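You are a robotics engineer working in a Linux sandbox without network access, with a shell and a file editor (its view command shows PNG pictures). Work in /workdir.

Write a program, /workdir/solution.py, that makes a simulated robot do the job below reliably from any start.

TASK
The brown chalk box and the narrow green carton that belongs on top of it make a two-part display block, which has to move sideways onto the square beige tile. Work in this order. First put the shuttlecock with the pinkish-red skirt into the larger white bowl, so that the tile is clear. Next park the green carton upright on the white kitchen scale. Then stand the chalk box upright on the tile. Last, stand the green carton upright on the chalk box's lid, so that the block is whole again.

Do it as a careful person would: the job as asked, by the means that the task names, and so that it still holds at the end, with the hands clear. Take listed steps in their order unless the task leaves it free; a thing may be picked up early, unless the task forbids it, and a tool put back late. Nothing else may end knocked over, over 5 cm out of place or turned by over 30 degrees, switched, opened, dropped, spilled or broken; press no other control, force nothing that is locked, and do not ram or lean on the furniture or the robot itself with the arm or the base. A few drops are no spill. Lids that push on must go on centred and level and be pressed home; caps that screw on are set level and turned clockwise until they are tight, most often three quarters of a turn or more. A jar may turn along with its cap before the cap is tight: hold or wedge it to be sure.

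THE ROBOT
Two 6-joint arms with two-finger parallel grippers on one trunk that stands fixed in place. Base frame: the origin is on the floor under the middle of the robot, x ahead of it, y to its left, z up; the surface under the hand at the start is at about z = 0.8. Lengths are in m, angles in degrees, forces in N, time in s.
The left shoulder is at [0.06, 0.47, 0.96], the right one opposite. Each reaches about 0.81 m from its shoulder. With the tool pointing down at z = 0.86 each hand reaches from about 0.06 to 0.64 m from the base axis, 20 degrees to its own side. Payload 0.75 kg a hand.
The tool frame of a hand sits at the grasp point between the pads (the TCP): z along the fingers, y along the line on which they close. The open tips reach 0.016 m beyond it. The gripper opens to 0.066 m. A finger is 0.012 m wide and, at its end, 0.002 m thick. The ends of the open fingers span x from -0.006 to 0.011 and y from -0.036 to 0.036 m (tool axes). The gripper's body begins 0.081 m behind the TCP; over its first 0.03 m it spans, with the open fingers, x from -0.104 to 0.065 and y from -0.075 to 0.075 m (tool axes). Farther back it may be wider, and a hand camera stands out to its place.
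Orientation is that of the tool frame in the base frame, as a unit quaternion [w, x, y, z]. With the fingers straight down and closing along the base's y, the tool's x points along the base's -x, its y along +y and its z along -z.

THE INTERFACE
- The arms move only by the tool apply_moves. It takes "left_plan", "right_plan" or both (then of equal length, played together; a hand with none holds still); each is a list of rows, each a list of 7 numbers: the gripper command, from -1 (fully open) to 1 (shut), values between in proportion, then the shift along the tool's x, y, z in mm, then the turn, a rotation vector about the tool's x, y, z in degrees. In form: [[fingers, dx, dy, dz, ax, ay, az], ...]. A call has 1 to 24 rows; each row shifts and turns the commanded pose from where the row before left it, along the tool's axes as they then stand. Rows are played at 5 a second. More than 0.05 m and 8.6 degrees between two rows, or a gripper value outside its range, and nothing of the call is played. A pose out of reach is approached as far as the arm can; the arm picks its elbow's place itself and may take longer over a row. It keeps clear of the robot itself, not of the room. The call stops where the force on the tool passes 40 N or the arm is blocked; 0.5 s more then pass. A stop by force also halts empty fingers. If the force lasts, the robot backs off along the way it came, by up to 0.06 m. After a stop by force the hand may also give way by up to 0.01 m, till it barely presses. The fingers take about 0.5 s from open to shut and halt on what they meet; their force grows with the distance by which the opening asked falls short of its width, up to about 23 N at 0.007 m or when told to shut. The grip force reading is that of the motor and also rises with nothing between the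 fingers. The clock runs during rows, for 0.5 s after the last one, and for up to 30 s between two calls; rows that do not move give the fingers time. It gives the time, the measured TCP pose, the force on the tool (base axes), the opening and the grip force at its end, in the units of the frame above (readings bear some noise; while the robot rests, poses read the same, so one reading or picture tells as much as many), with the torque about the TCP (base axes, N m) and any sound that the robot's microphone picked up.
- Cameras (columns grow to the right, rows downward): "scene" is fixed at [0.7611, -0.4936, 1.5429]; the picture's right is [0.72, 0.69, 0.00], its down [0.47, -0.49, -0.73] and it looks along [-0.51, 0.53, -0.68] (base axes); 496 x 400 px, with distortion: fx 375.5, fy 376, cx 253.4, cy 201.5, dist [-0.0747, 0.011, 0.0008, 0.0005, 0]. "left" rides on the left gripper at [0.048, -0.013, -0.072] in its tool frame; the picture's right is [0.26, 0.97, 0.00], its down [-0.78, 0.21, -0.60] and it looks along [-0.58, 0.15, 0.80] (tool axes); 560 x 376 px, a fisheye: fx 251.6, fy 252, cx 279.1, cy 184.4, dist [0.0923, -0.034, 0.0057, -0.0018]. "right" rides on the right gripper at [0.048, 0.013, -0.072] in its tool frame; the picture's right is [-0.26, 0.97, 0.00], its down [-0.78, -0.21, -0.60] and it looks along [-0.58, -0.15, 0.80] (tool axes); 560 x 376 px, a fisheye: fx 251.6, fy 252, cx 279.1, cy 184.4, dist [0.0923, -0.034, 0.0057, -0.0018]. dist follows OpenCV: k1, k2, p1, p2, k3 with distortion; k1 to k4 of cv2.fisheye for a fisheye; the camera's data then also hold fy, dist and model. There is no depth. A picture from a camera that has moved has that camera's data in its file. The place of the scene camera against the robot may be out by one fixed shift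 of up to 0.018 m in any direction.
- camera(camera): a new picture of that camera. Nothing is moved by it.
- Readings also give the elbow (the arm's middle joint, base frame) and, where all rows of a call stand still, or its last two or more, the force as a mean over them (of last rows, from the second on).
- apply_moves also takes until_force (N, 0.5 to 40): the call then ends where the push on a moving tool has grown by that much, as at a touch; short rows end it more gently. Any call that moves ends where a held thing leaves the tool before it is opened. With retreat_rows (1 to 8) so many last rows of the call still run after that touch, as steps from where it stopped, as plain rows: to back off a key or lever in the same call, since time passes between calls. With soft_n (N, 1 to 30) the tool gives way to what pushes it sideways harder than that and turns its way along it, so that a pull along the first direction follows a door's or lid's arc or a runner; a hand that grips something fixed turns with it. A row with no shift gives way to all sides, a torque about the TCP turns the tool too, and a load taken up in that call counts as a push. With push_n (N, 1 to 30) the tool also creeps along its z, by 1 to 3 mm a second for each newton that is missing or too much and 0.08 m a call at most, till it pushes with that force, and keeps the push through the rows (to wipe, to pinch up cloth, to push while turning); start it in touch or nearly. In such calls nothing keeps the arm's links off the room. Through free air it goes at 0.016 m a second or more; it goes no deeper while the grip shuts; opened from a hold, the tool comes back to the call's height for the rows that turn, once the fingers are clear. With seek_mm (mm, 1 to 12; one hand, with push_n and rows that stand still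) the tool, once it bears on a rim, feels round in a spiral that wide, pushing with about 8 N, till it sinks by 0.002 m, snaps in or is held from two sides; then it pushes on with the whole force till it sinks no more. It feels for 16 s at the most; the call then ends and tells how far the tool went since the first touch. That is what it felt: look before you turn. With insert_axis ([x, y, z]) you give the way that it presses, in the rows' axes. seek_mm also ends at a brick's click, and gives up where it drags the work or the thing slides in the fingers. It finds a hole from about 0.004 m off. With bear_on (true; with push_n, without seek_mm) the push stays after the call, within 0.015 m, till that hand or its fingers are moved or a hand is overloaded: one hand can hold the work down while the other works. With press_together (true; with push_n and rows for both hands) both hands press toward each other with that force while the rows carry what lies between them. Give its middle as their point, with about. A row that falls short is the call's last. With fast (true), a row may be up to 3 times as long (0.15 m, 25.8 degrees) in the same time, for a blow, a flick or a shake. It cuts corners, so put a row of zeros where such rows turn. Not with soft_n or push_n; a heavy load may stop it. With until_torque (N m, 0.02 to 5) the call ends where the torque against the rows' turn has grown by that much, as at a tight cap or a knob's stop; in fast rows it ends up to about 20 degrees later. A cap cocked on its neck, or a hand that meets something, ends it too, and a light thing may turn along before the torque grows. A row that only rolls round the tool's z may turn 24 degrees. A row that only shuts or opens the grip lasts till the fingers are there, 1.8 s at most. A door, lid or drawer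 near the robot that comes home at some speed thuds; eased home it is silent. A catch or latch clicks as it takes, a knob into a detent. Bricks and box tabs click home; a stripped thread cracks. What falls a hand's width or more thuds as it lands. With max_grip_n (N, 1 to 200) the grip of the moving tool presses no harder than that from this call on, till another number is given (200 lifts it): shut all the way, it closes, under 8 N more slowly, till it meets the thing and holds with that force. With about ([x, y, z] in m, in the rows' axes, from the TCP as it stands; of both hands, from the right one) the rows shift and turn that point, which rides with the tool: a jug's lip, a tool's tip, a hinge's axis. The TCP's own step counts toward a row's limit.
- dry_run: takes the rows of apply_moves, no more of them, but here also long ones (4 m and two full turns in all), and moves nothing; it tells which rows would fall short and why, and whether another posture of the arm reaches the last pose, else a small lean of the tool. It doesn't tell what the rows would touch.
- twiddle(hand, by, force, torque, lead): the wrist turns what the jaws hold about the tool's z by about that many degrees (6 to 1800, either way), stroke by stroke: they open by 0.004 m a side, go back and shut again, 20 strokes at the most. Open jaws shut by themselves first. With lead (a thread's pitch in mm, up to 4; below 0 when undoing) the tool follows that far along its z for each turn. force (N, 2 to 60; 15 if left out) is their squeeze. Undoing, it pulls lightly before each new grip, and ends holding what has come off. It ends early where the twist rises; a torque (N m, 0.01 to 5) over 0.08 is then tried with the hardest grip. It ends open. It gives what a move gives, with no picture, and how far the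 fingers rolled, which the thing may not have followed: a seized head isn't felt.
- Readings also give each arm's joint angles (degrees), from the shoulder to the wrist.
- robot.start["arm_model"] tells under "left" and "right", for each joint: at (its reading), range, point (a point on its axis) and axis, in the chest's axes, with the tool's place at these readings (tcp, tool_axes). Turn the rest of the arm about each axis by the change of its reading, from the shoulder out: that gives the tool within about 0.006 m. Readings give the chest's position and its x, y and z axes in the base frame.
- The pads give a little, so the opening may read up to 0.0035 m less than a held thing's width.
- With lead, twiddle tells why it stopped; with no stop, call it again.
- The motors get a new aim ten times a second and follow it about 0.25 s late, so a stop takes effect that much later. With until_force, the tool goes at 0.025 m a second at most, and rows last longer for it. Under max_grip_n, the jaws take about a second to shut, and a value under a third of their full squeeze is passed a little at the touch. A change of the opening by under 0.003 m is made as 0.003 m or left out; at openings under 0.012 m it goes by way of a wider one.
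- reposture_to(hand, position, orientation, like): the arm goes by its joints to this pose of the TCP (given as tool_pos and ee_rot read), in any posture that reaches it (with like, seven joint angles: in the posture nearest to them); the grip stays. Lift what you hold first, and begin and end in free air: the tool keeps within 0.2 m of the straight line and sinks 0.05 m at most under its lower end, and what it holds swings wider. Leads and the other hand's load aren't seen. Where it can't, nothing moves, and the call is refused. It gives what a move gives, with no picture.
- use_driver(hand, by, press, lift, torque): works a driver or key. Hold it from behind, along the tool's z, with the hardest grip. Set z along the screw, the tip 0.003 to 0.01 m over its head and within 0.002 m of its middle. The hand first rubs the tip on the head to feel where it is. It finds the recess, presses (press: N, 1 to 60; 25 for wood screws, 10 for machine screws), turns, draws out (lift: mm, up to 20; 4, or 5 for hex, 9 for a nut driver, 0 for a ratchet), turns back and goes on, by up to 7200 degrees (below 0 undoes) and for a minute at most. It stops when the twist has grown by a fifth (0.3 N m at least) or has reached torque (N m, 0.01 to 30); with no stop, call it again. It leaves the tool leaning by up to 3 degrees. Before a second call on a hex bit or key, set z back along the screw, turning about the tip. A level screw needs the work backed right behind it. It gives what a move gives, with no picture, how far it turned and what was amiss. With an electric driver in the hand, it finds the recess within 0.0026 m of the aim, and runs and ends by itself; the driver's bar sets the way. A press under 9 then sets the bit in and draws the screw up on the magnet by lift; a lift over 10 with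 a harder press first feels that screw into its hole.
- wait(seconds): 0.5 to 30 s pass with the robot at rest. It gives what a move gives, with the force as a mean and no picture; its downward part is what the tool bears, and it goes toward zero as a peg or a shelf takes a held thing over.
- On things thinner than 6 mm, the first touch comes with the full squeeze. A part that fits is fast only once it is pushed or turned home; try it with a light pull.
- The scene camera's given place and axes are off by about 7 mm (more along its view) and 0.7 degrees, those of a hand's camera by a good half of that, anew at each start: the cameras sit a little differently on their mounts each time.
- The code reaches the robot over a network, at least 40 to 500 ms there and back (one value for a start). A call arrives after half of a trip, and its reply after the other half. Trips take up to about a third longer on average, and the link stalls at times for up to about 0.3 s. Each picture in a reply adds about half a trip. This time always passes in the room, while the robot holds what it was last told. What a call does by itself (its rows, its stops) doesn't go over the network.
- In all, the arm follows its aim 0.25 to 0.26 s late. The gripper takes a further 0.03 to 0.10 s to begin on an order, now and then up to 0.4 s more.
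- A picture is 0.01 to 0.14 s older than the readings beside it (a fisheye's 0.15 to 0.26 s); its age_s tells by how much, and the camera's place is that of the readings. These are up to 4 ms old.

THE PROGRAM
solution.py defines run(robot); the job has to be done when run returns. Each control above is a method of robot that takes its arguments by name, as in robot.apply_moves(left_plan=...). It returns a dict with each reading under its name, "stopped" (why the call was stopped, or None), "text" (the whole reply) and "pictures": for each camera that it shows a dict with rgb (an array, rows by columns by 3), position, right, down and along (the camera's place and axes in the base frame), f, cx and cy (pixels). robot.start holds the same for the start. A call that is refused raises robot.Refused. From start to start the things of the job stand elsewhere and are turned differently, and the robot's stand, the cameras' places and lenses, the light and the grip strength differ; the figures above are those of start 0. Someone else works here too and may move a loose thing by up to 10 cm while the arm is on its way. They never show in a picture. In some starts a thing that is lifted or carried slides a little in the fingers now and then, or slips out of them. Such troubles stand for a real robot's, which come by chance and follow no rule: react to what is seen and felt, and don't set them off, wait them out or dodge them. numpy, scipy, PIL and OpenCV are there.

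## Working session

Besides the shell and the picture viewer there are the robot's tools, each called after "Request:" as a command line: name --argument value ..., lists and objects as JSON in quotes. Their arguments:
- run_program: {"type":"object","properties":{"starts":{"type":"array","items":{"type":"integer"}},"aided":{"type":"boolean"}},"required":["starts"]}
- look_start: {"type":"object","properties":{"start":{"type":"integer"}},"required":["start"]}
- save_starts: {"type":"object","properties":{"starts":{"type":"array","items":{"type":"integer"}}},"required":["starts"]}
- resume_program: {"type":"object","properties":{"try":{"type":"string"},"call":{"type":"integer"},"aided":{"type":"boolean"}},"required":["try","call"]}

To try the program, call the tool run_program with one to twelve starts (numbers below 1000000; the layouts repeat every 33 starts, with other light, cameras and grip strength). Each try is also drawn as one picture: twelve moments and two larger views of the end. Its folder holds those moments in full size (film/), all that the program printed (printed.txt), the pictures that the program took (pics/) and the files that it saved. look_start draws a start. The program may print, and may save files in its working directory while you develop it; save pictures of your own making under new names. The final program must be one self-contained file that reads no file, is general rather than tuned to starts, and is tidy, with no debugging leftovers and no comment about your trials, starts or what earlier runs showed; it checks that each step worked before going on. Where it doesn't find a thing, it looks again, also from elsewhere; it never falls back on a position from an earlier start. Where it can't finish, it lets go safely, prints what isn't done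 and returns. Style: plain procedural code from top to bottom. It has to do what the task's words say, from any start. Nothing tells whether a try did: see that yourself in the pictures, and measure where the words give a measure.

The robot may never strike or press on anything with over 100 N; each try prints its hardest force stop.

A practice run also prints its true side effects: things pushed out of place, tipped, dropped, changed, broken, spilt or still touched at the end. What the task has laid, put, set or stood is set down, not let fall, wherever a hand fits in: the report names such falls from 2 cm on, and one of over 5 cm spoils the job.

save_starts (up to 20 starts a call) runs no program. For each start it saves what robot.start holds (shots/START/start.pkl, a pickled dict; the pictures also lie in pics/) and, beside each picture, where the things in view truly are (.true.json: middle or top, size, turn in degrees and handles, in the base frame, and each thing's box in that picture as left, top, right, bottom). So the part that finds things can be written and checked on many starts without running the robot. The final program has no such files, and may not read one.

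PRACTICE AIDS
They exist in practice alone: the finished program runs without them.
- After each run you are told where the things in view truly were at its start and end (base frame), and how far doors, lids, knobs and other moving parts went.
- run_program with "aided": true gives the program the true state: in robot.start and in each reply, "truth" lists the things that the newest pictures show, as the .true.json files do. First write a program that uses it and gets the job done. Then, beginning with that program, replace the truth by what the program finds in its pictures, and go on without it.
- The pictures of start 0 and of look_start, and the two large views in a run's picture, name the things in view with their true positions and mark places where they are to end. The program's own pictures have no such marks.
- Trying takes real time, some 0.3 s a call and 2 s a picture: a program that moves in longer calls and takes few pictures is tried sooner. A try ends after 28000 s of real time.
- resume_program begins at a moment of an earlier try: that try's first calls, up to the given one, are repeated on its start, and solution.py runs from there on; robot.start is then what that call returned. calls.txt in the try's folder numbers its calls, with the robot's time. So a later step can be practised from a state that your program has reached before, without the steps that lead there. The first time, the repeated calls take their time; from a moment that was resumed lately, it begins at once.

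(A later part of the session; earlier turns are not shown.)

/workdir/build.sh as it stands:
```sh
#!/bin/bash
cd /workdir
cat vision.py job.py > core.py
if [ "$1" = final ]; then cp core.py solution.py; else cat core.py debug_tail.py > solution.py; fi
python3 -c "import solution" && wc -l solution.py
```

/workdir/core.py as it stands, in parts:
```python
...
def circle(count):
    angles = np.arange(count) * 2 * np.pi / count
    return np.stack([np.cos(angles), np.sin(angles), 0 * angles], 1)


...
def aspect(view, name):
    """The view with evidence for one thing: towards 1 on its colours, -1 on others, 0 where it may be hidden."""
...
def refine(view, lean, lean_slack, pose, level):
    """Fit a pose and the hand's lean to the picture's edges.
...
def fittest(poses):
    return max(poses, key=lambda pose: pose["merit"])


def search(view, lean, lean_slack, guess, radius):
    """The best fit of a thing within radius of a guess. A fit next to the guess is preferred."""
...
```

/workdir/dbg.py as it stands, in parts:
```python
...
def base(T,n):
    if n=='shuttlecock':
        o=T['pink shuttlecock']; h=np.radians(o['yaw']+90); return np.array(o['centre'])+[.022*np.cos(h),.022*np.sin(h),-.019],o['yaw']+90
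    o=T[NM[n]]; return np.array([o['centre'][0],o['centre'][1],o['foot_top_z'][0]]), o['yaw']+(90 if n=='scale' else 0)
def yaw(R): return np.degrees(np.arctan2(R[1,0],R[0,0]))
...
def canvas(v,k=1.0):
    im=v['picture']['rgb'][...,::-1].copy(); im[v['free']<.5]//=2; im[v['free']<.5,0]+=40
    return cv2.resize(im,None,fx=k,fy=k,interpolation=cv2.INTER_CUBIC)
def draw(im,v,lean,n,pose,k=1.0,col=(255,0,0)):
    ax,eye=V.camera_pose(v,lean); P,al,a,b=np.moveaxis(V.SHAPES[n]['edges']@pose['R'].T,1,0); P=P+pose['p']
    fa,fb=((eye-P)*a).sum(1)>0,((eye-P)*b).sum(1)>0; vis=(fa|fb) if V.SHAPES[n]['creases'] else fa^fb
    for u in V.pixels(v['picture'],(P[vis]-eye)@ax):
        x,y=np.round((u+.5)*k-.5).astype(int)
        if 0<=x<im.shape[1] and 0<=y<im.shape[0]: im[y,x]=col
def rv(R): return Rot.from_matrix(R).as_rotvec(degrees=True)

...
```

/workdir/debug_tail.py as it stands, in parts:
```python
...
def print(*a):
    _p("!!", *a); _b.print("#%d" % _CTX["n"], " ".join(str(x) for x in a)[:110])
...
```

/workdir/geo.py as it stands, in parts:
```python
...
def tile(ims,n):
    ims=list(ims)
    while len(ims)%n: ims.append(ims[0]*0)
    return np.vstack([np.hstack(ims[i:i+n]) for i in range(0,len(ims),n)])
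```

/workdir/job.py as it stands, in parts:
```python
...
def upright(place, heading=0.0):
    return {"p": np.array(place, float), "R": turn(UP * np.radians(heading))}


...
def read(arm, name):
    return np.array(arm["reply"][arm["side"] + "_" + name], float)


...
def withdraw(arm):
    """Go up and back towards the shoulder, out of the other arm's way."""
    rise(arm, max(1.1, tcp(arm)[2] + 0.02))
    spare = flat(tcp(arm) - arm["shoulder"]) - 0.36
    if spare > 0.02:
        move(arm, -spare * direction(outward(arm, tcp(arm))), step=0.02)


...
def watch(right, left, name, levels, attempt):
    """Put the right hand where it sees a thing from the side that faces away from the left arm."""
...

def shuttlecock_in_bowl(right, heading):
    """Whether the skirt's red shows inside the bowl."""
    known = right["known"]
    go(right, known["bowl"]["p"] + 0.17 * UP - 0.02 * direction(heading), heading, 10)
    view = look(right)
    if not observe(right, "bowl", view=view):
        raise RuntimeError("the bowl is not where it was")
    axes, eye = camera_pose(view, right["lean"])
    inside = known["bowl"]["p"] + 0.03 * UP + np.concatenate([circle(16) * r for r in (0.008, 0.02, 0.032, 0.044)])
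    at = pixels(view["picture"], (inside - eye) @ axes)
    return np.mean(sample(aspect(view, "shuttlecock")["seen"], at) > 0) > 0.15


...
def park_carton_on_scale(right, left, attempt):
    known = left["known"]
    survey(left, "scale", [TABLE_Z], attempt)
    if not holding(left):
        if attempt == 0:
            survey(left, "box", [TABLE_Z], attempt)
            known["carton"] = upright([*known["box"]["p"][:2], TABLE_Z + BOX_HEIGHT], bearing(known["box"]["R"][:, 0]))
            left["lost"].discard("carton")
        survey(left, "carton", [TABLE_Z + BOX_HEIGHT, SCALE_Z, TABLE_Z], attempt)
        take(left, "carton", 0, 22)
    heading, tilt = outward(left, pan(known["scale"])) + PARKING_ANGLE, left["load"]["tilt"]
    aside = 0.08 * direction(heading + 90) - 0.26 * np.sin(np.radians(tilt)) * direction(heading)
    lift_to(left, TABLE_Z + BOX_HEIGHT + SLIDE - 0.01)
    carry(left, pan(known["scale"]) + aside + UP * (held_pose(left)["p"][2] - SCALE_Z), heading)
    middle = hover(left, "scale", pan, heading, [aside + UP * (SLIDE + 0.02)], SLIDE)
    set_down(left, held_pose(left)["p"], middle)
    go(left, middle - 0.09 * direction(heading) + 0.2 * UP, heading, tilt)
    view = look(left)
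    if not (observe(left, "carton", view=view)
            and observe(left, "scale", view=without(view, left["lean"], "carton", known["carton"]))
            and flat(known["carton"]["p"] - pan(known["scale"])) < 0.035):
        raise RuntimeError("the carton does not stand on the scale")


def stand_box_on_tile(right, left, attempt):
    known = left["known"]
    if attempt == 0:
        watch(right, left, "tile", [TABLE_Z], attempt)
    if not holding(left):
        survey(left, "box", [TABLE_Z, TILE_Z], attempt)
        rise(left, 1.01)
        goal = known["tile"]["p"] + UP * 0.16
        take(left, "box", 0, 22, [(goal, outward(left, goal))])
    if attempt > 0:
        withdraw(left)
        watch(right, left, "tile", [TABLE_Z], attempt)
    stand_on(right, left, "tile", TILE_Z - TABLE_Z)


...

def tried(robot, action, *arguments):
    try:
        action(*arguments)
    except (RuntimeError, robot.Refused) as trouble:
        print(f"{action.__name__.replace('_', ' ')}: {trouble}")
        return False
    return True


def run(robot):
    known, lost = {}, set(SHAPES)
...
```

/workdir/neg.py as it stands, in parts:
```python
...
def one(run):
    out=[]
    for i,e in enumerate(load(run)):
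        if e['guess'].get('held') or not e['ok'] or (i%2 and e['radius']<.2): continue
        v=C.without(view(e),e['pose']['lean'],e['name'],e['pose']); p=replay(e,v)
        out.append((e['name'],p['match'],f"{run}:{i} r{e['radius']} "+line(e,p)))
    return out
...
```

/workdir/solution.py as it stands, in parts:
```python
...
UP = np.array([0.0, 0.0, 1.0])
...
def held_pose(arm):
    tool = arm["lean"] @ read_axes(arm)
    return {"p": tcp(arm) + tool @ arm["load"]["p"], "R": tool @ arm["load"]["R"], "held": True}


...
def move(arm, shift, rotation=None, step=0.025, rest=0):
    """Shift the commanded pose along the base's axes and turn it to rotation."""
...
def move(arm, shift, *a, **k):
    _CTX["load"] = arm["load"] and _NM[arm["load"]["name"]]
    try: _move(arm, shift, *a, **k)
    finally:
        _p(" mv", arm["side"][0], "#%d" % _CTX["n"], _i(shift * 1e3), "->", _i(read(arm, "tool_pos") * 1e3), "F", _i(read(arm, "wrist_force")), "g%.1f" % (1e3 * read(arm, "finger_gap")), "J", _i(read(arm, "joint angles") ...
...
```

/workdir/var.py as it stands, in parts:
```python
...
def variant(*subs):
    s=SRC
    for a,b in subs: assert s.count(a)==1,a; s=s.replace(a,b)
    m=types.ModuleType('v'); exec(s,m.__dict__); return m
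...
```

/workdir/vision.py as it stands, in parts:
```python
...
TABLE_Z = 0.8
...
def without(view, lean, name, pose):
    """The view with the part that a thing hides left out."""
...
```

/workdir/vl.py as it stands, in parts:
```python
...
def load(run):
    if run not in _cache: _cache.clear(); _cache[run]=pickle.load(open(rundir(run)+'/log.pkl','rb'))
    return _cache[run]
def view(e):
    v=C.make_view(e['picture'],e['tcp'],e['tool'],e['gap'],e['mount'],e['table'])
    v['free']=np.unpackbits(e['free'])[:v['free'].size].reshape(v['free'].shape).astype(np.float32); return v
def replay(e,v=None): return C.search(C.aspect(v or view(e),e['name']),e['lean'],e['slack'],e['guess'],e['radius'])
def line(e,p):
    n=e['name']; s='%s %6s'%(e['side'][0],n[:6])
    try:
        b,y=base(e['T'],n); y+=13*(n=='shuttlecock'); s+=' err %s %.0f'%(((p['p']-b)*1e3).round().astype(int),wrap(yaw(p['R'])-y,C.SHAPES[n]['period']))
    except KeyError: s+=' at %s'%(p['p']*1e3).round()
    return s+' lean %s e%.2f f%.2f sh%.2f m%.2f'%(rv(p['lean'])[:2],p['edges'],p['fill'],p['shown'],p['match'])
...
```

View /workdir/v/a.png

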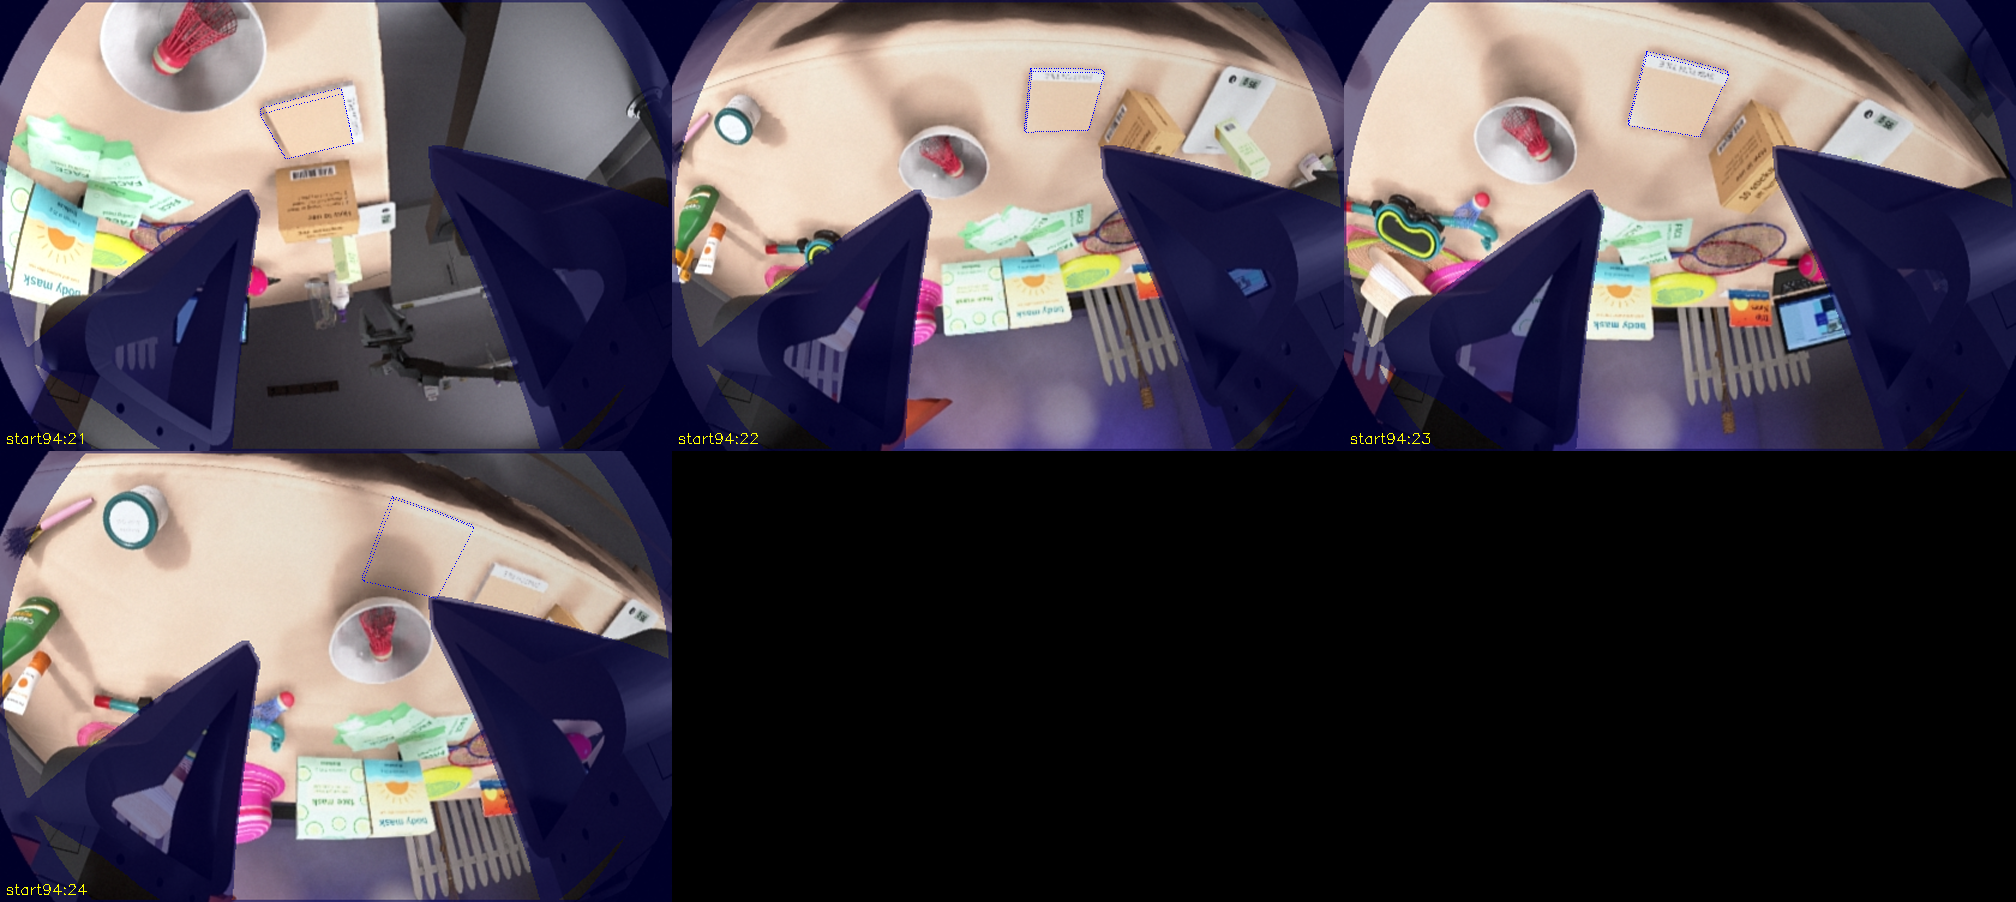

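```bash
cd /workdir && cat > t2.py <<'E'
from vl import *
L=load('024_start94'); e=L[21]; v=C.aspect(view(e),'tile')
print('guess',e['guess']['p'],'lean',rv(e['lean']))
orig=C.refine
def spy(view,lean,slack,pose,level):
    p=orig(view,lean,slack,pose,level); print((pose['p']*1e3).round(),round(yaw(pose['R'])),'->',(p['p']*1e3).round(),round(yaw(p['R'])),rv(p['lean'])[:2],'e%.2f'%p['edges'],'strain %.1f'%p['strain']); return p
C.refine=spy
p=C.search(v,e['lean'],e['slack'],e['guess'],e['radius']); print(line(e,p))
print('from the truth'); 
for z in (.8,):
  for dx,dy in [(0,0),(.017,0),(.02,.01),(.025,.015),(.03,.02)]:
    spy(v,e['lean'],2.0,C.upright([.4+dx,-.03+dy,z]),.8)
E
python3 t2.py; cat var.py | head -50; cat variants.py | head -60
```

```text
guess [ 0.4 -0.   0.8] lean [-6.3 -1.7  0.2]
[370. -50. 800.] 0 -> [381. -24. 798.] -4 [-6.9 -1.8] e0.60 strain 0.4
[430. -20. 800.] 0 -> [439.   4. 794.] -4 [-4.7 -2.1] e0.73 strain 2.4
[430. -40. 800.] 80 -> [406. -23. 800.] 80 [-5.9  2.3] e0.63 strain 4.3
[440.   0. 800.] 80 -> [433. -42. 802.] 86 [-9.6 -1.1] e0.48 strain 3.5
[410. -20. 800.] 0 -> [399. -25. 800.] -3 [-6.6  2.3] e0.64 strain 5.5
[440. -20. 800.] 70 -> [428. -70. 802.] 82 [-13.6  -3.5] e0.62 strain 14.8
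[420.   0. 800.] 0 -> [421. -40. 796.] -3 [-10.3  -2.3] e0.64 strain 7.2
[450. -20. 800.] 0 -> [439.   4. 794.] -4 [-4.7 -2.1] e0.73 strain 2.0
[440.  20. 800.] 80 -> [444.  95. 793.] 84 [-1.9 -2. ] e0.42 strain 7.5
[440.   0. 800.] 10 -> [434. -49. 803.] -4 [-10.5  -1.4] e0.46 strain 5.4
[430. -40. 800.] 10 -> [443. -28. 805.] 2 [-6.8 -5.8] e0.77 strain 5.6
[439.   4. 794.] -16 -> [419. -29. 805.] -4 [-6.3 -1.8] e0.96 strain 1.8
[439.   4. 794.] -4 -> [440.   4. 795.] -4 [-4.6 -2.2] e0.73 strain 1.5
[439.   4. 794.] 8 -> [441. -11. 799.] 5 [-5.6 -4.3] e0.58 strain 2.7
[439.   4. 794.] 86 -> [439.   4. 795.] 86 [-4.6 -2.2] e0.73 strain 1.5
[416. -43. 819.] -4 -> [409. -27. 800.] -3 [-7.7  0.1] e0.55 strain 4.8
[417. -36. 812.] -4 -> [420. -30. 800.] -4 [-8.4 -2. ] e0.61 strain 1.9
[420. -21. 799.] -4 -> [403. -26. 801.] -3 [-6.6  1.5] e0.65 strain 4.5
[421. -14. 792.] -4 -> [397. -24. 800.] -3 [-6.7  2.7] e0.62 strain 6.4
[431. -29. 805.] -4 -> [439.   4. 794.] -4 [-4.7 -2.2] e0.73 strain 2.4
[419. -17. 805.] -4 -> [421. -36. 797.] -3 [-9.5 -2.2] e0.64 strain 4.8
[407. -28. 805.] -4 -> [408. -28. 802.] -3 [-6.7  0.4] e0.66 strain 3.4
[418. -41. 805.] -4 -> [418. -29. 805.] -4 [-6.4 -1.7] e0.96 strain 0.9
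r   tile err [18  1  5] -4 lean [-6.4 -1.7] e0.96 f0.75 sh1.00 m1.18
from the truth
[400. -30. 800.] 0 -> [418. -29. 805.] -4 [-6.4 -1.7] e0.96 strain 0.9
[417. -30. 800.] 0 -> [418. -29. 805.] -4 [-6.4 -1.7] e0.96 strain 0.9
[420. -20. 800.] 0 -> [410. -25. 801.] -3 [-7.3  0.1] e0.53 strain 3.8
[425. -15. 800.] 0 -> [421. -33. 799.] -3 [-8.9 -2.2] e0.62 strain 2.9
[430. -10. 800.] 0 -> [439.   4. 794.] -4 [-4.7 -2.2] e0.73 strain 2.2
"""var.py names runs... : compare variants of the search on logged pictures with disturbed priors"""
import os; os.environ['OMP_NUM_THREADS']=os.environ['OPENBLAS_NUM_THREADS']='1'
from vl import *
from multiprocessing import Pool
import types, json
cv2.setNumThreads(1)
SRC=open('vision.py').read()
def variant(*subs):
    s=SRC
    for a,b in subs: assert s.count(a)==1,a; s=s.replace(a,b)
    m=types.ModuleType('v'); exec(s,m.__dict__); return m
exec(open('variants.py').read())
def one(run):
    out=[]; rng=np.random.default_rng(1)
    for i,e in enumerate(load(run)):
        if e['name'] not in sys.argv[1] or rng.random()>float(os.environ.get('P',1)): continue
        try: b,y=base(e['T'],e['name'])
        except KeyError: continue
        v=C.aspect(view(e),e['name'])
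        for rep in range(int(os.environ.get('N',1))):
            lean=C.turn(np.radians([*rng.normal(0,0.75*e['slack'],2),0]))@e['lean'] if rep or os.environ.get('DIS') else e['lean']
            g=dict(e['guess'],p=e['guess']['p']+[*rng.normal(0,0.1*e['radius'],2),0]) if rep or os.environ.get('DIS') else e['guess']
            r=[]
            for m in VARS.values():
                t=time.time(); p=m.search(v,lean,e['slack'],g,e['radius']); r.append((p['edges'],p['match'],np.linalg.norm((p['p']-b)[:2]),time.time()-t))
            out.append((e['name']+'*'*bool(e['guess'].get('held')),f'{run}:{i}',np.array(r)))
    return out
if __name__=='__main__':
    runs=[os.path.basename(d) for a in sys.argv[2:] for d in sorted(glob.glob(f'/workdir/runs/{a}*')) if os.path.exists(d+'/log.pkl')]
    R=sum(Pool(2).map(one,runs,1),[]); pickle.dump(R,open('var.pkl','wb'))
    for n in sorted({r[0] for r in R}):
        A=np.array([r[2] for r in R if r[0]==n]); best=A[:,:,0].max(1,keepdims=True); ok=A[:,:,1].max(1)>C.SHAPES[n.strip('*')]['least']; A,best=A[ok],best[ok]
        print(n,len(A))
        for k,name in enumerate(VARS): print('   %-10s edges %.3f  worse>0.1: %d  rejected %d  err med %.1f p95 %.1f >25mm %d  t %.2f'%(name,A[:,k,0].mean(),(A[:,k,0]<best[:,0]-0.1).sum(),(A[:,k,1]<C.SHAPES[n.strip('*')]['least']).sum(),1e3*np.median(A[:,k,2]),1e3*np.percentile(A[:,k,2],95),(A[:,k,2]>0.025).sum(),A[:,k,3].mean()))
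END='''    return max(fits, key=lambda pose: pose["merit"])
'''
def tail(s): return (END,'''    best = max(fits, key=lambda pose: pose["merit"])
'''+s+END)
VARS={'now':variant(),
 'prior':variant(tail('''    fits += [fit(dict(best, p=best["p"] + 0.012 * way), lean) for way in circle(4) @ best["R"].T]
''')),
 'own':variant(tail('''    fits += [fit(dict(best, p=best["p"] + 0.012 * way), best["lean"]) for way in circle(4) @ best["R"].T]
''')),
}
```

```bash
cd /workdir && cat > t3.py <<'E'
from vl import *
for d in sorted(glob.glob('/workdir/runs/01[4-9]_*')+glob.glob('/workdir/runs/024_*')):
    if not os.path.exists(d+'/log.pkl'): continue
    L=load(os.path.basename(d)); T=[(i,e) for i,e in enumerate(L) if e['name']=='tile']
    if T: print(d[-12:],' '.join('%d:%s%.2f%s'%(i,'S' if e['radius']>.2 else '',e['pose']['match'],'' if e['ok'] else '!') for i,e in T),'| off %.3f'%np.linalg.norm(T[0][1]['pose']['p']-T[0][1]['guess']['p']))
E
python3 t3.py
```

```text
s/014_start2 18:1.15 19:1.28 27:1.29 29:1.29 | off 0.043
/014_start45 17:1.19 18:1.29 24:1.31 26:1.29 28:1.32 | off 0.042
/014_start46 16:1.20 17:1.31 23:1.31 25:1.31 | off 0.045
/014_start47 16:1.20 22:1.30 24:1.30 | off 0.038
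/014_start48 16:1.20 22:1.30 24:1.31 | off 0.032
/014_start49 17:1.18 25:1.28 27:1.29 | off 0.040
/015_start50 17:1.22 23:1.31 25:1.31 | off 0.030
/015_start51 17:1.17 23:1.29 25:1.30 | off 0.034
/015_start52 17:1.17 23:1.30 25:1.29 | off 0.032
/015_start66 16:1.17 22:1.29 24:1.28 | off 0.034
/015_start67 18:1.17 19:1.30 26:1.30 28:1.31 30:1.29 | off 0.058
/015_start68 16:1.19 17:1.30 23:1.32 25:1.31 | off 0.040
/015_start69 16:1.03 23:1.29 25:1.24 | off 0.035
/015_start70 19:1.20 25:1.29 27:1.30 29:1.30 | off 0.031
/015_start71 18:1.22 24:1.27 26:1.27 | off 0.020
/015_start72 16:1.21 22:1.30 24:1.31 | off 0.035
/015_start73 17:1.21 23:1.32 25:1.30 | off 0.033
/015_start74 16:1.19 17:1.27 23:1.30 25:1.30 | off 0.044
/016_start75 20:1.22 25:1.22 27:1.27 29:1.27 31:1.27 | off 0.023
/016_start77 21:1.18 28:1.28 30:1.30 32:1.28 | off 0.035
/016_start78 28:1.06 29:1.29 46:1.28 48:1.30 50:1.29 | off 0.043
/016_start79 20:1.20 21:1.28 31:1.30 33:1.31 35:1.26 | off 0.048
/017_start81 25:1.19 31:1.30 33:1.29 | off 0.034
/017_start82 25:0.99 32:0.93! 33:S1.08 34:1.29 36:1.29 38:1.31 | off 0.020
/017_start83 29:1.03 36:1.28 38:1.28 | off 0.028
/017_start84 25:1.20 31:1.31 33:1.30 | off 0.033
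/017_start85 25:1.20 31:1.31 33:1.29 | off 0.028
019_start101 16:1.16 23:1.29 25:1.28 | off 0.034
019_start102 16:1.10 22:1.24 24:1.22 | off 0.037
019_start103 18:1.20 34:1.25 36:1.27 38:1.27 40:1.28 | off 0.031
019_start105 16:1.12 22:1.24 24:1.26 | off 0.036
/024_start57 17:1.18 25:1.28 27:1.30 | off 0.031
/024_start59 18:1.19 19:1.30 25:1.31 27:1.32 | off 0.049
/024_start61 17:1.15 18:1.29 24:1.31 26:1.30 28:1.30 | off 0.055
/024_start62 16:1.21 22:1.31 24:1.29 | off 0.040
/024_start92 18:1.20 19:1.30 32:1.30 34:1.30 36:1.29 | off 0.042
/024_start94 21:0.95! 22:S0.95! 23:S0.96! 24:S0.62! 38:S0.57! 39:S0.95! 40:S0.99 41:1.28 43:1.30 45:1.31 | off 0.088
```

```bash
cd /workdir && cat > variants.py <<'E'
LAST='''    best = fittest(fits)
    fits += [fit(dict(best, p=best["p"] + 0.012 * way), lean) for way in circle(4) @ best["R"].T]
'''
VARS={'now':variant(),
 'ring8':variant((LAST,LAST+'''    fits += [fit(dict(best, p=best["p"] + 0.024 * way), lean) for way in circle(8) @ best["R"].T]
''')),
 'top3':variant((LAST,'''    for best in sorted(fits, key=lambda pose: -pose["merit"])[:3]:
        fits += [fit(dict(best, p=best["p"] + 0.012 * way), lean) for way in circle(4) @ best["R"].T]
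''')),
 'fine':variant(('def refine(view, lean, lean_slack, pose, level):','def refine(view, lean, lean_slack, pose, level, skip=0):'),('(12, 12, 8, 8, 5, 5, 3, 3, 2):','(12, 12, 8, 8, 5, 5, 3, 3, 2)[skip:]:'),
    ('def fit(start, start_lean):\n        pose = refine(view, start_lean, lean_slack, start, guess["p"][2])','def fit(start, start_lean, skip=0):\n        pose = refine(view, start_lean, lean_slack, start, guess["p"][2], skip)'),
    ('        fits.append(fit(dict(guess, p=places[i], R=rotations[k]), lean))','        fits += [fit(dict(guess, p=places[i], R=rotations[k]), lean, skip) for skip in (0, 3)]')),
 'cand20':variant(('for _ in range(10):','for _ in range(20):')),
}
E
time DIS=1 N=3 timeout 570 python3 var.py tile 024 019 017
```

```text
tile 166
   now        edges 0.945  worse>0.1: 10  rejected 5  err med 7.9 p95 28.0 >25mm 10  t 0.47
   ring8      edges 0.958  worse>0.1: 2  rejected 2  err med 7.8 p95 19.2 >25mm 2  t 0.57
   top3       edges 0.949  worse>0.1: 8  rejected 4  err med 8.1 p95 19.8 >25mm 8  t 0.58
   fine       edges 0.950  worse>0.1: 7  rejected 5  err med 7.9 p95 19.7 >25mm 7  t 0.55
   cand20     edges 0.949  worse>0.1: 8  rejected 2  err med 8.0 p95 19.8 >25mm 8  t 0.61
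real	4m40.635s
user	8m49.381s
sys	0m0.642s
```

```bash
cd /workdir && cat > variants.py <<'E'
LAST='''    best = fittest(fits)
    fits += [fit(dict(best, p=best["p"] + 0.012 * way), lean) for way in circle(4) @ best["R"].T]
'''
def loop(order): return variant((LAST,'''    for ring in %s:
        best = fittest(fits)
        fits += [fit(dict(best, p=best["p"] + way), lean) for way in ring @ best["R"].T]
'''%order))
VARS={'now':variant(),'wide-near':loop('(0.024 * circle(8), 0.012 * circle(4))'),'near-wide':loop('(0.012 * circle(4), 0.024 * circle(8))')}
E
(DIS=1 N=3 python3 var.py tile 024 019 017 015 > o1.txt; DIS=1 P=0.5 python3 var.py carton,box,scale,bowl,shuttlecock 024 019 > o2.txt) ; cat o1.txt o2.txt
```

```text
tile 285
   now        edges 0.952  worse>0.1: 15  rejected 3  err med 7.7 p95 27.4 >25mm 28  t 0.39
   wide-near  edges 0.964  worse>0.1: 0  rejected 0  err med 7.3 p95 24.8 >25mm 14  t 0.48
   near-wide  edges 0.965  worse>0.1: 0  rejected 0  err med 7.3 p95 24.8 >25mm 14  t 0.48
bowl 30
   now        edges 0.969  worse>0.1: 0  rejected 0  err med 4.3 p95 14.3 >25mm 0  t 0.26
   wide-near  edges 0.972  worse>0.1: 0  rejected 0  err med 4.3 p95 14.3 >25mm 0  t 0.34
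   near-wide  edges 0.971  worse>0.1: 0  rejected 0  err med 4.3 p95 14.3 >25mm 0  t 0.34
box 59
   now        edges 0.894  worse>0.1: 0  rejected 0  err med 5.5 p95 13.8 >25mm 0  t 0.57
   wide-near  edges 0.894  worse>0.1: 0  rejected 0  err med 5.5 p95 13.8 >25mm 0  t 0.66
   near-wide  edges 0.894  worse>0.1: 0  rejected 0  err med 5.5 p95 13.8 >25mm 0  t 0.67
box* 15
   now        edges 0.821  worse>0.1: 0  rejected 0  err med 11.2 p95 24.8 >25mm 1  t 0.40
   wide-near  edges 0.823  worse>0.1: 0  rejected 0  err med 11.2 p95 24.9 >25mm 1  t 0.51
   near-wide  edges 0.822  worse>0.1: 0  rejected 0  err med 11.2 p95 24.9 >25mm 1  t 0.50
carton 40
   now        edges 0.943  worse>0.1: 0  rejected 0  err med 4.9 p95 16.5 >25mm 1  t 0.42
   wide-near  edges 0.943  worse>0.1: 0  rejected 0  err med 4.9 p95 16.5 >25mm 1  t 0.50
   near-wide  edges 0.943  worse>0.1: 0  rejected 0  err med 4.9 p95 16.5 >25mm 1  t 0.49
carton* 10
   now        edges 0.834  worse>0.1: 0  rejected 0  err med 6.6 p95 17.1 >25mm 0  t 0.30
   wide-near  edges 0.840  worse>0.1: 0  rejected 0  err med 6.6 p95 17.0 >25mm 0  t 0.38
   near-wide  edges 0.840  worse>0.1: 0  rejected 0  err med 6.6 p95 17.1 >25mm 0  t 0.38
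scale 22
   now        edges 0.964  worse>0.1: 0  rejected 0  err med 10.6 p95 22.4 >25mm 0  t 1.01
   wide-near  edges 0.964  worse>0.1: 0  rejected 0  err med 10.6 p95 22.4 >25mm 0  t 1.09
   near-wide  edges 0.964  worse>0.1: 0  rejected 0  err med 10.6 p95 22.4 >25mm 0  t 1.09
shuttlecock 22
   now        edges 0.762  worse>0.1: 0  rejected 0  err med 7.5 p95 12.3 >25mm 0  t 0.68
   wide-near  edges 0.762  worse>0.1: 0  rejected 0  err med 7.5 p95 12.3 >25mm 0  t 0.76
   near-wide  edges 0.762  worse>0.1: 0  rejected 0  err med 7.5 p95 12.3 >25mm 0  t 0.76
```

```bash
cd /workdir && python3 - <<'E'
s=open('vision.py').read()
old='''    best = fittest(fits)
    fits += [fit(dict(best, p=best["p"] + 0.012 * way), lean) for way in circle(4) @ best["R"].T]
'''
new='''    for ring in (0.024 * circle(8), 0.012 * circle(4)):
        best = fittest(fits)
        fits += [fit(dict(best, p=best["p"] + way), lean) for way in ring @ best["R"].T]
'''
assert s.count(old)==1; open('vision.py','w').write(s.replace(old,new))
s=open('job.py').read()
tried='''def tried(robot, action, *arguments):
    try:
        action(*arguments)
    except (RuntimeError, robot.Refused) as trouble:
        print(f"{action.__name__.replace('_', ' ')}: {trouble}")
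        return False
    return True


'''
assert s.count(tried)==1; s=s.replace(tried,'')
s=s.replace('def shuttlecock_in_bowl(right, heading):',tried+'def shuttlecock_in_bowl(right, heading):')
for old,new in [('''    if attempt == 0:
        watch(right, left, "tile", [TABLE_Z], attempt)
''','''    in_sight = tried(right["robot"], watch, right, left, "tile", [TABLE_Z], attempt)
'''),('''    if attempt > 0:
        withdraw(left)
''','''    if not in_sight:  # the box may have hidden it
        withdraw(left)
''')]:
    assert s.count(old)==1; s=s.replace(old,new)
open('job.py','w').write(s)
E
./build.sh; diff job_020.py job.py; cat > neg2.py <<'E'
import os; os.environ['OMP_NUM_THREADS']=os.environ['OPENBLAS_NUM_THREADS']='1'
from vl import *
from multiprocessing import Pool
cv2.setNumThreads(1)
def one(run):
    out=[]
    for i,e in enumerate(load(run)):
        if e['name']!='tile': continue
        v=view(e); b,y=base(e['T'],'bowl'); v=C.without(v,e['lean'],'bowl',C.upright(b))
        p=replay(e,v); t,_=base(e['T'],'tile')
        if p['match']>0.85: q=replay(e,C.without(v,p['lean'],'tile',p))
        else: q=p
        out.append((p['match'],q['match'],f"{run}:{i} r{e['radius']} "+line(e,p)))
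    return out
if __name__=='__main__':
    runs=[os.path.basename(d) for a in sys.argv[1:] for d in sorted(glob.glob(f'/workdir/runs/{a}*'))]
    R=sum(Pool(2).map(one,runs),[])
    print(len(R),'false',sorted([round(float(r[1]),2) for r in R])[-10:])
    for r in sorted(R)[:12]: print(r[2])
E
python3 neg2.py 024 019 017 016 015
```

```text
975 solution.py
382a383,391
> def tried(robot, action, *arguments):
>     try:
>         action(*arguments)
>     except (RuntimeError, robot.Refused) as trouble:
>         print(f"{action.__name__.replace('_', ' ')}: {trouble}")
>         return False
>     return True
> 
> 
435c444
<     aside = -0.08 * direction(heading)
---
>     aside = 0.08 * direction(heading + 90) - 0.26 * np.sin(np.radians(tilt)) * direction(heading)
450,451c459
<     if attempt == 0:
<         watch(right, left, "tile", [TABLE_Z], attempt)
---
>     in_sight = tried(right["robot"], watch, right, left, "tile", [TABLE_Z], attempt)
457c465
<     if attempt > 0:
---
>     if not in_sight:  # the box may have hidden it
482,490d489
< 
< 
< def tried(robot, action, *arguments):
<     try:
<         action(*arguments)
<     except (RuntimeError, robot.Refused) as trouble:
<         print(f"{action.__name__.replace('_', ' ')}: {trouble}")
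<         return False
<     return True
122 false [0.91, 0.91, 0.96, 0.96, 0.97, 0.99, 1.0, 1.02, 1.03, 1.09]
024_start94:38 r0.24 r   tile err [ -55 -197   -1] -5 lean [-6.7 -2. ] e0.38 f0.80 sh1.00 m0.60
024_start94:24 r0.24 r   tile err [ -40 -198   -1] -5 lean [-5.6 -1.7] e0.42 f0.85 sh1.00 m0.64
015_start69:25 r0.12 r   tile err [-117   -5   -2] 0 lean [ 3.1 -3.3] e0.63 f0.60 sh1.00 m0.85
017_start82:32 r0.12 r   tile err [ -7 -34  -6] -0 lean [-4.5  6.1] e0.71 f0.87 sh1.00 m0.93
024_start94:39 r0.24 r   tile err [ 6 -5 -4] -0 lean [-3.  -6.1] e0.73 f0.88 sh1.00 m0.95
024_start94:22 r0.24 r   tile err [ 7 -3 -3] -0 lean [-2.5 -6.2] e0.73 f0.84 sh1.00 m0.95
024_start94:23 r0.24 r   tile err [-1  7 -5] -2 lean [-1.1 -4.8] e0.74 f0.80 sh1.00 m0.96
024_start94:40 r0.24 r   tile err [-3  7 -5] -2 lean [-1.  -4.7] e0.67 f0.65 sh1.00 m0.99
015_start69:16 r0.12 r   tile err [ 0  2 -3] 1 lean [ 3.5 -2.8] e0.90 f0.24 sh0.95 m1.00
016_start78:28 r0.12 r   tile err [9 3 0] -1 lean [-0.7 -1.3] e0.97 f0.23 sh1.00 m1.06
017_start82:33 r0.24 r   tile err [-1 13 -7] 2 lean [-2.3  4.9] e0.86 f0.90 sh0.99 m1.08
019_start105:16 r0.12 r   tile err [ 1  5 -2] 1 lean [ 0.6 -0.6] e0.90 f0.79 sh1.00 m1.12
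```

```bash
cd /workdir && python3 - <<'E'
from vl import *
import types
old=types.ModuleType('o'); exec(open('vision_020.py').read(),old.__dict__)
e=load('015_start69')[25]; v0=view(e); b,y=base(e['T'],'bowl'); v=C.without(v0,e['lean'],'bowl',C.upright(b))
ims=[]
for n,vv in (('no bowl mask',v0),('bowl mask',v)):
    for m,mod in (('old',old),('new',C)):
        p=mod.search(C.aspect(vv,'tile'),e['lean'],e['slack'],e['guess'],e['radius']); print(n,m,line(e,p),'merit %.2f'%p['merit'])
    im=canvas(vv,1.5); draw(im,vv,p['lean'],'tile',p,1.5); ims.append(im)
q=C.refine(C.aspect(v,'tile'),e['lean'],e['slack'],e['guess'],e['guess']['p'][2]); print('from guess',q['edges'],q['shown'],q['fill'])
cv2.imwrite('v/a.png',tile(ims,2))
E
```

```text
no bowl mask old r   tile err [ 2  0 -6] 1 lean [ 3.1 -3.2] e0.92 f0.87 sh0.51 m1.24 merit 1.50
no bowl mask new r   tile err [ 2  0 -6] 1 lean [ 3.1 -3.2] e0.92 f0.87 sh0.51 m1.24 merit 1.50
bowl mask old r   tile err [-117  -21   -2] 0 lean [ 3.1 -3.3] e0.64 f0.62 sh1.00 m0.86 merit 1.36
bowl mask new r   tile err [-117   -5   -2] 0 lean [ 3.1 -3.3] e0.63 f0.60 sh1.00 m0.85 merit 1.35
from guess 0.5945396920045217 0.38087958097457886 0.8170395346377777
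```

View /workdir/v/a.png

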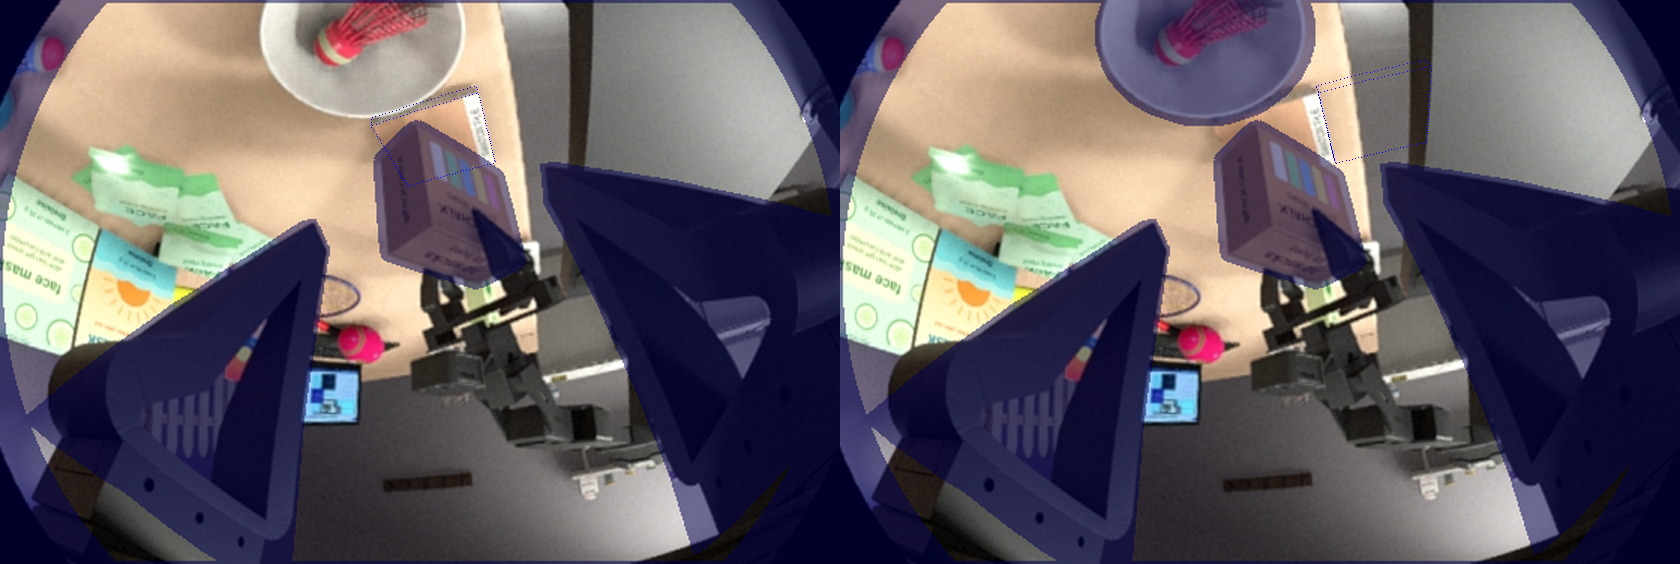

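```bash
cd /workdir && cat > inject4.py <<'E'

# fault injection: the box is let fall once (at lift-off, on the way, or off-centre on the tile), or the tile is missed
_carry, _set_down, _watch, _DONE = carry, set_down, watch, {}
def _mode(arm): return _DONE.setdefault("mode", int(abs(np.sum(arm["robot"].start["left_tool_pos"])) * 1e4) % 3)
def carry(arm, base, heading):
    if arm["load"]["name"] == "box" and "x" not in _DONE and _mode(arm) == 0:
        _DONE["x"] = 1; print("INJECT drop at lift-off")
        arm["grip"] = -1.0; move(arm, 0 * UP, rest=2); arm["grip"] = 1.0; move(arm, 0.03 * UP, rest=2)
    _carry(arm, base, heading)
def set_down(arm, base, place):
    if arm["load"]["name"] == "box" and "x" not in _DONE and _mode(arm) == 1:
        _DONE["x"] = 1; print("INJECT off-centre"); place = place + 0.027 * held_pose(arm)["R"][:, 0]
    _set_down(arm, base, place)
def watch(right, left, name, levels, attempt):
    _watch(right, left, name, levels, attempt)
    if name == "tile" and "x" not in _DONE and _mode(left) == 2:
        _DONE["x"] = 1; print("INJECT tile missed"); right["lost"].add("tile"); raise RuntimeError("injected")
E
./build.sh && cat inject4.py >> solution.py
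```

```text
975 solution.py
```

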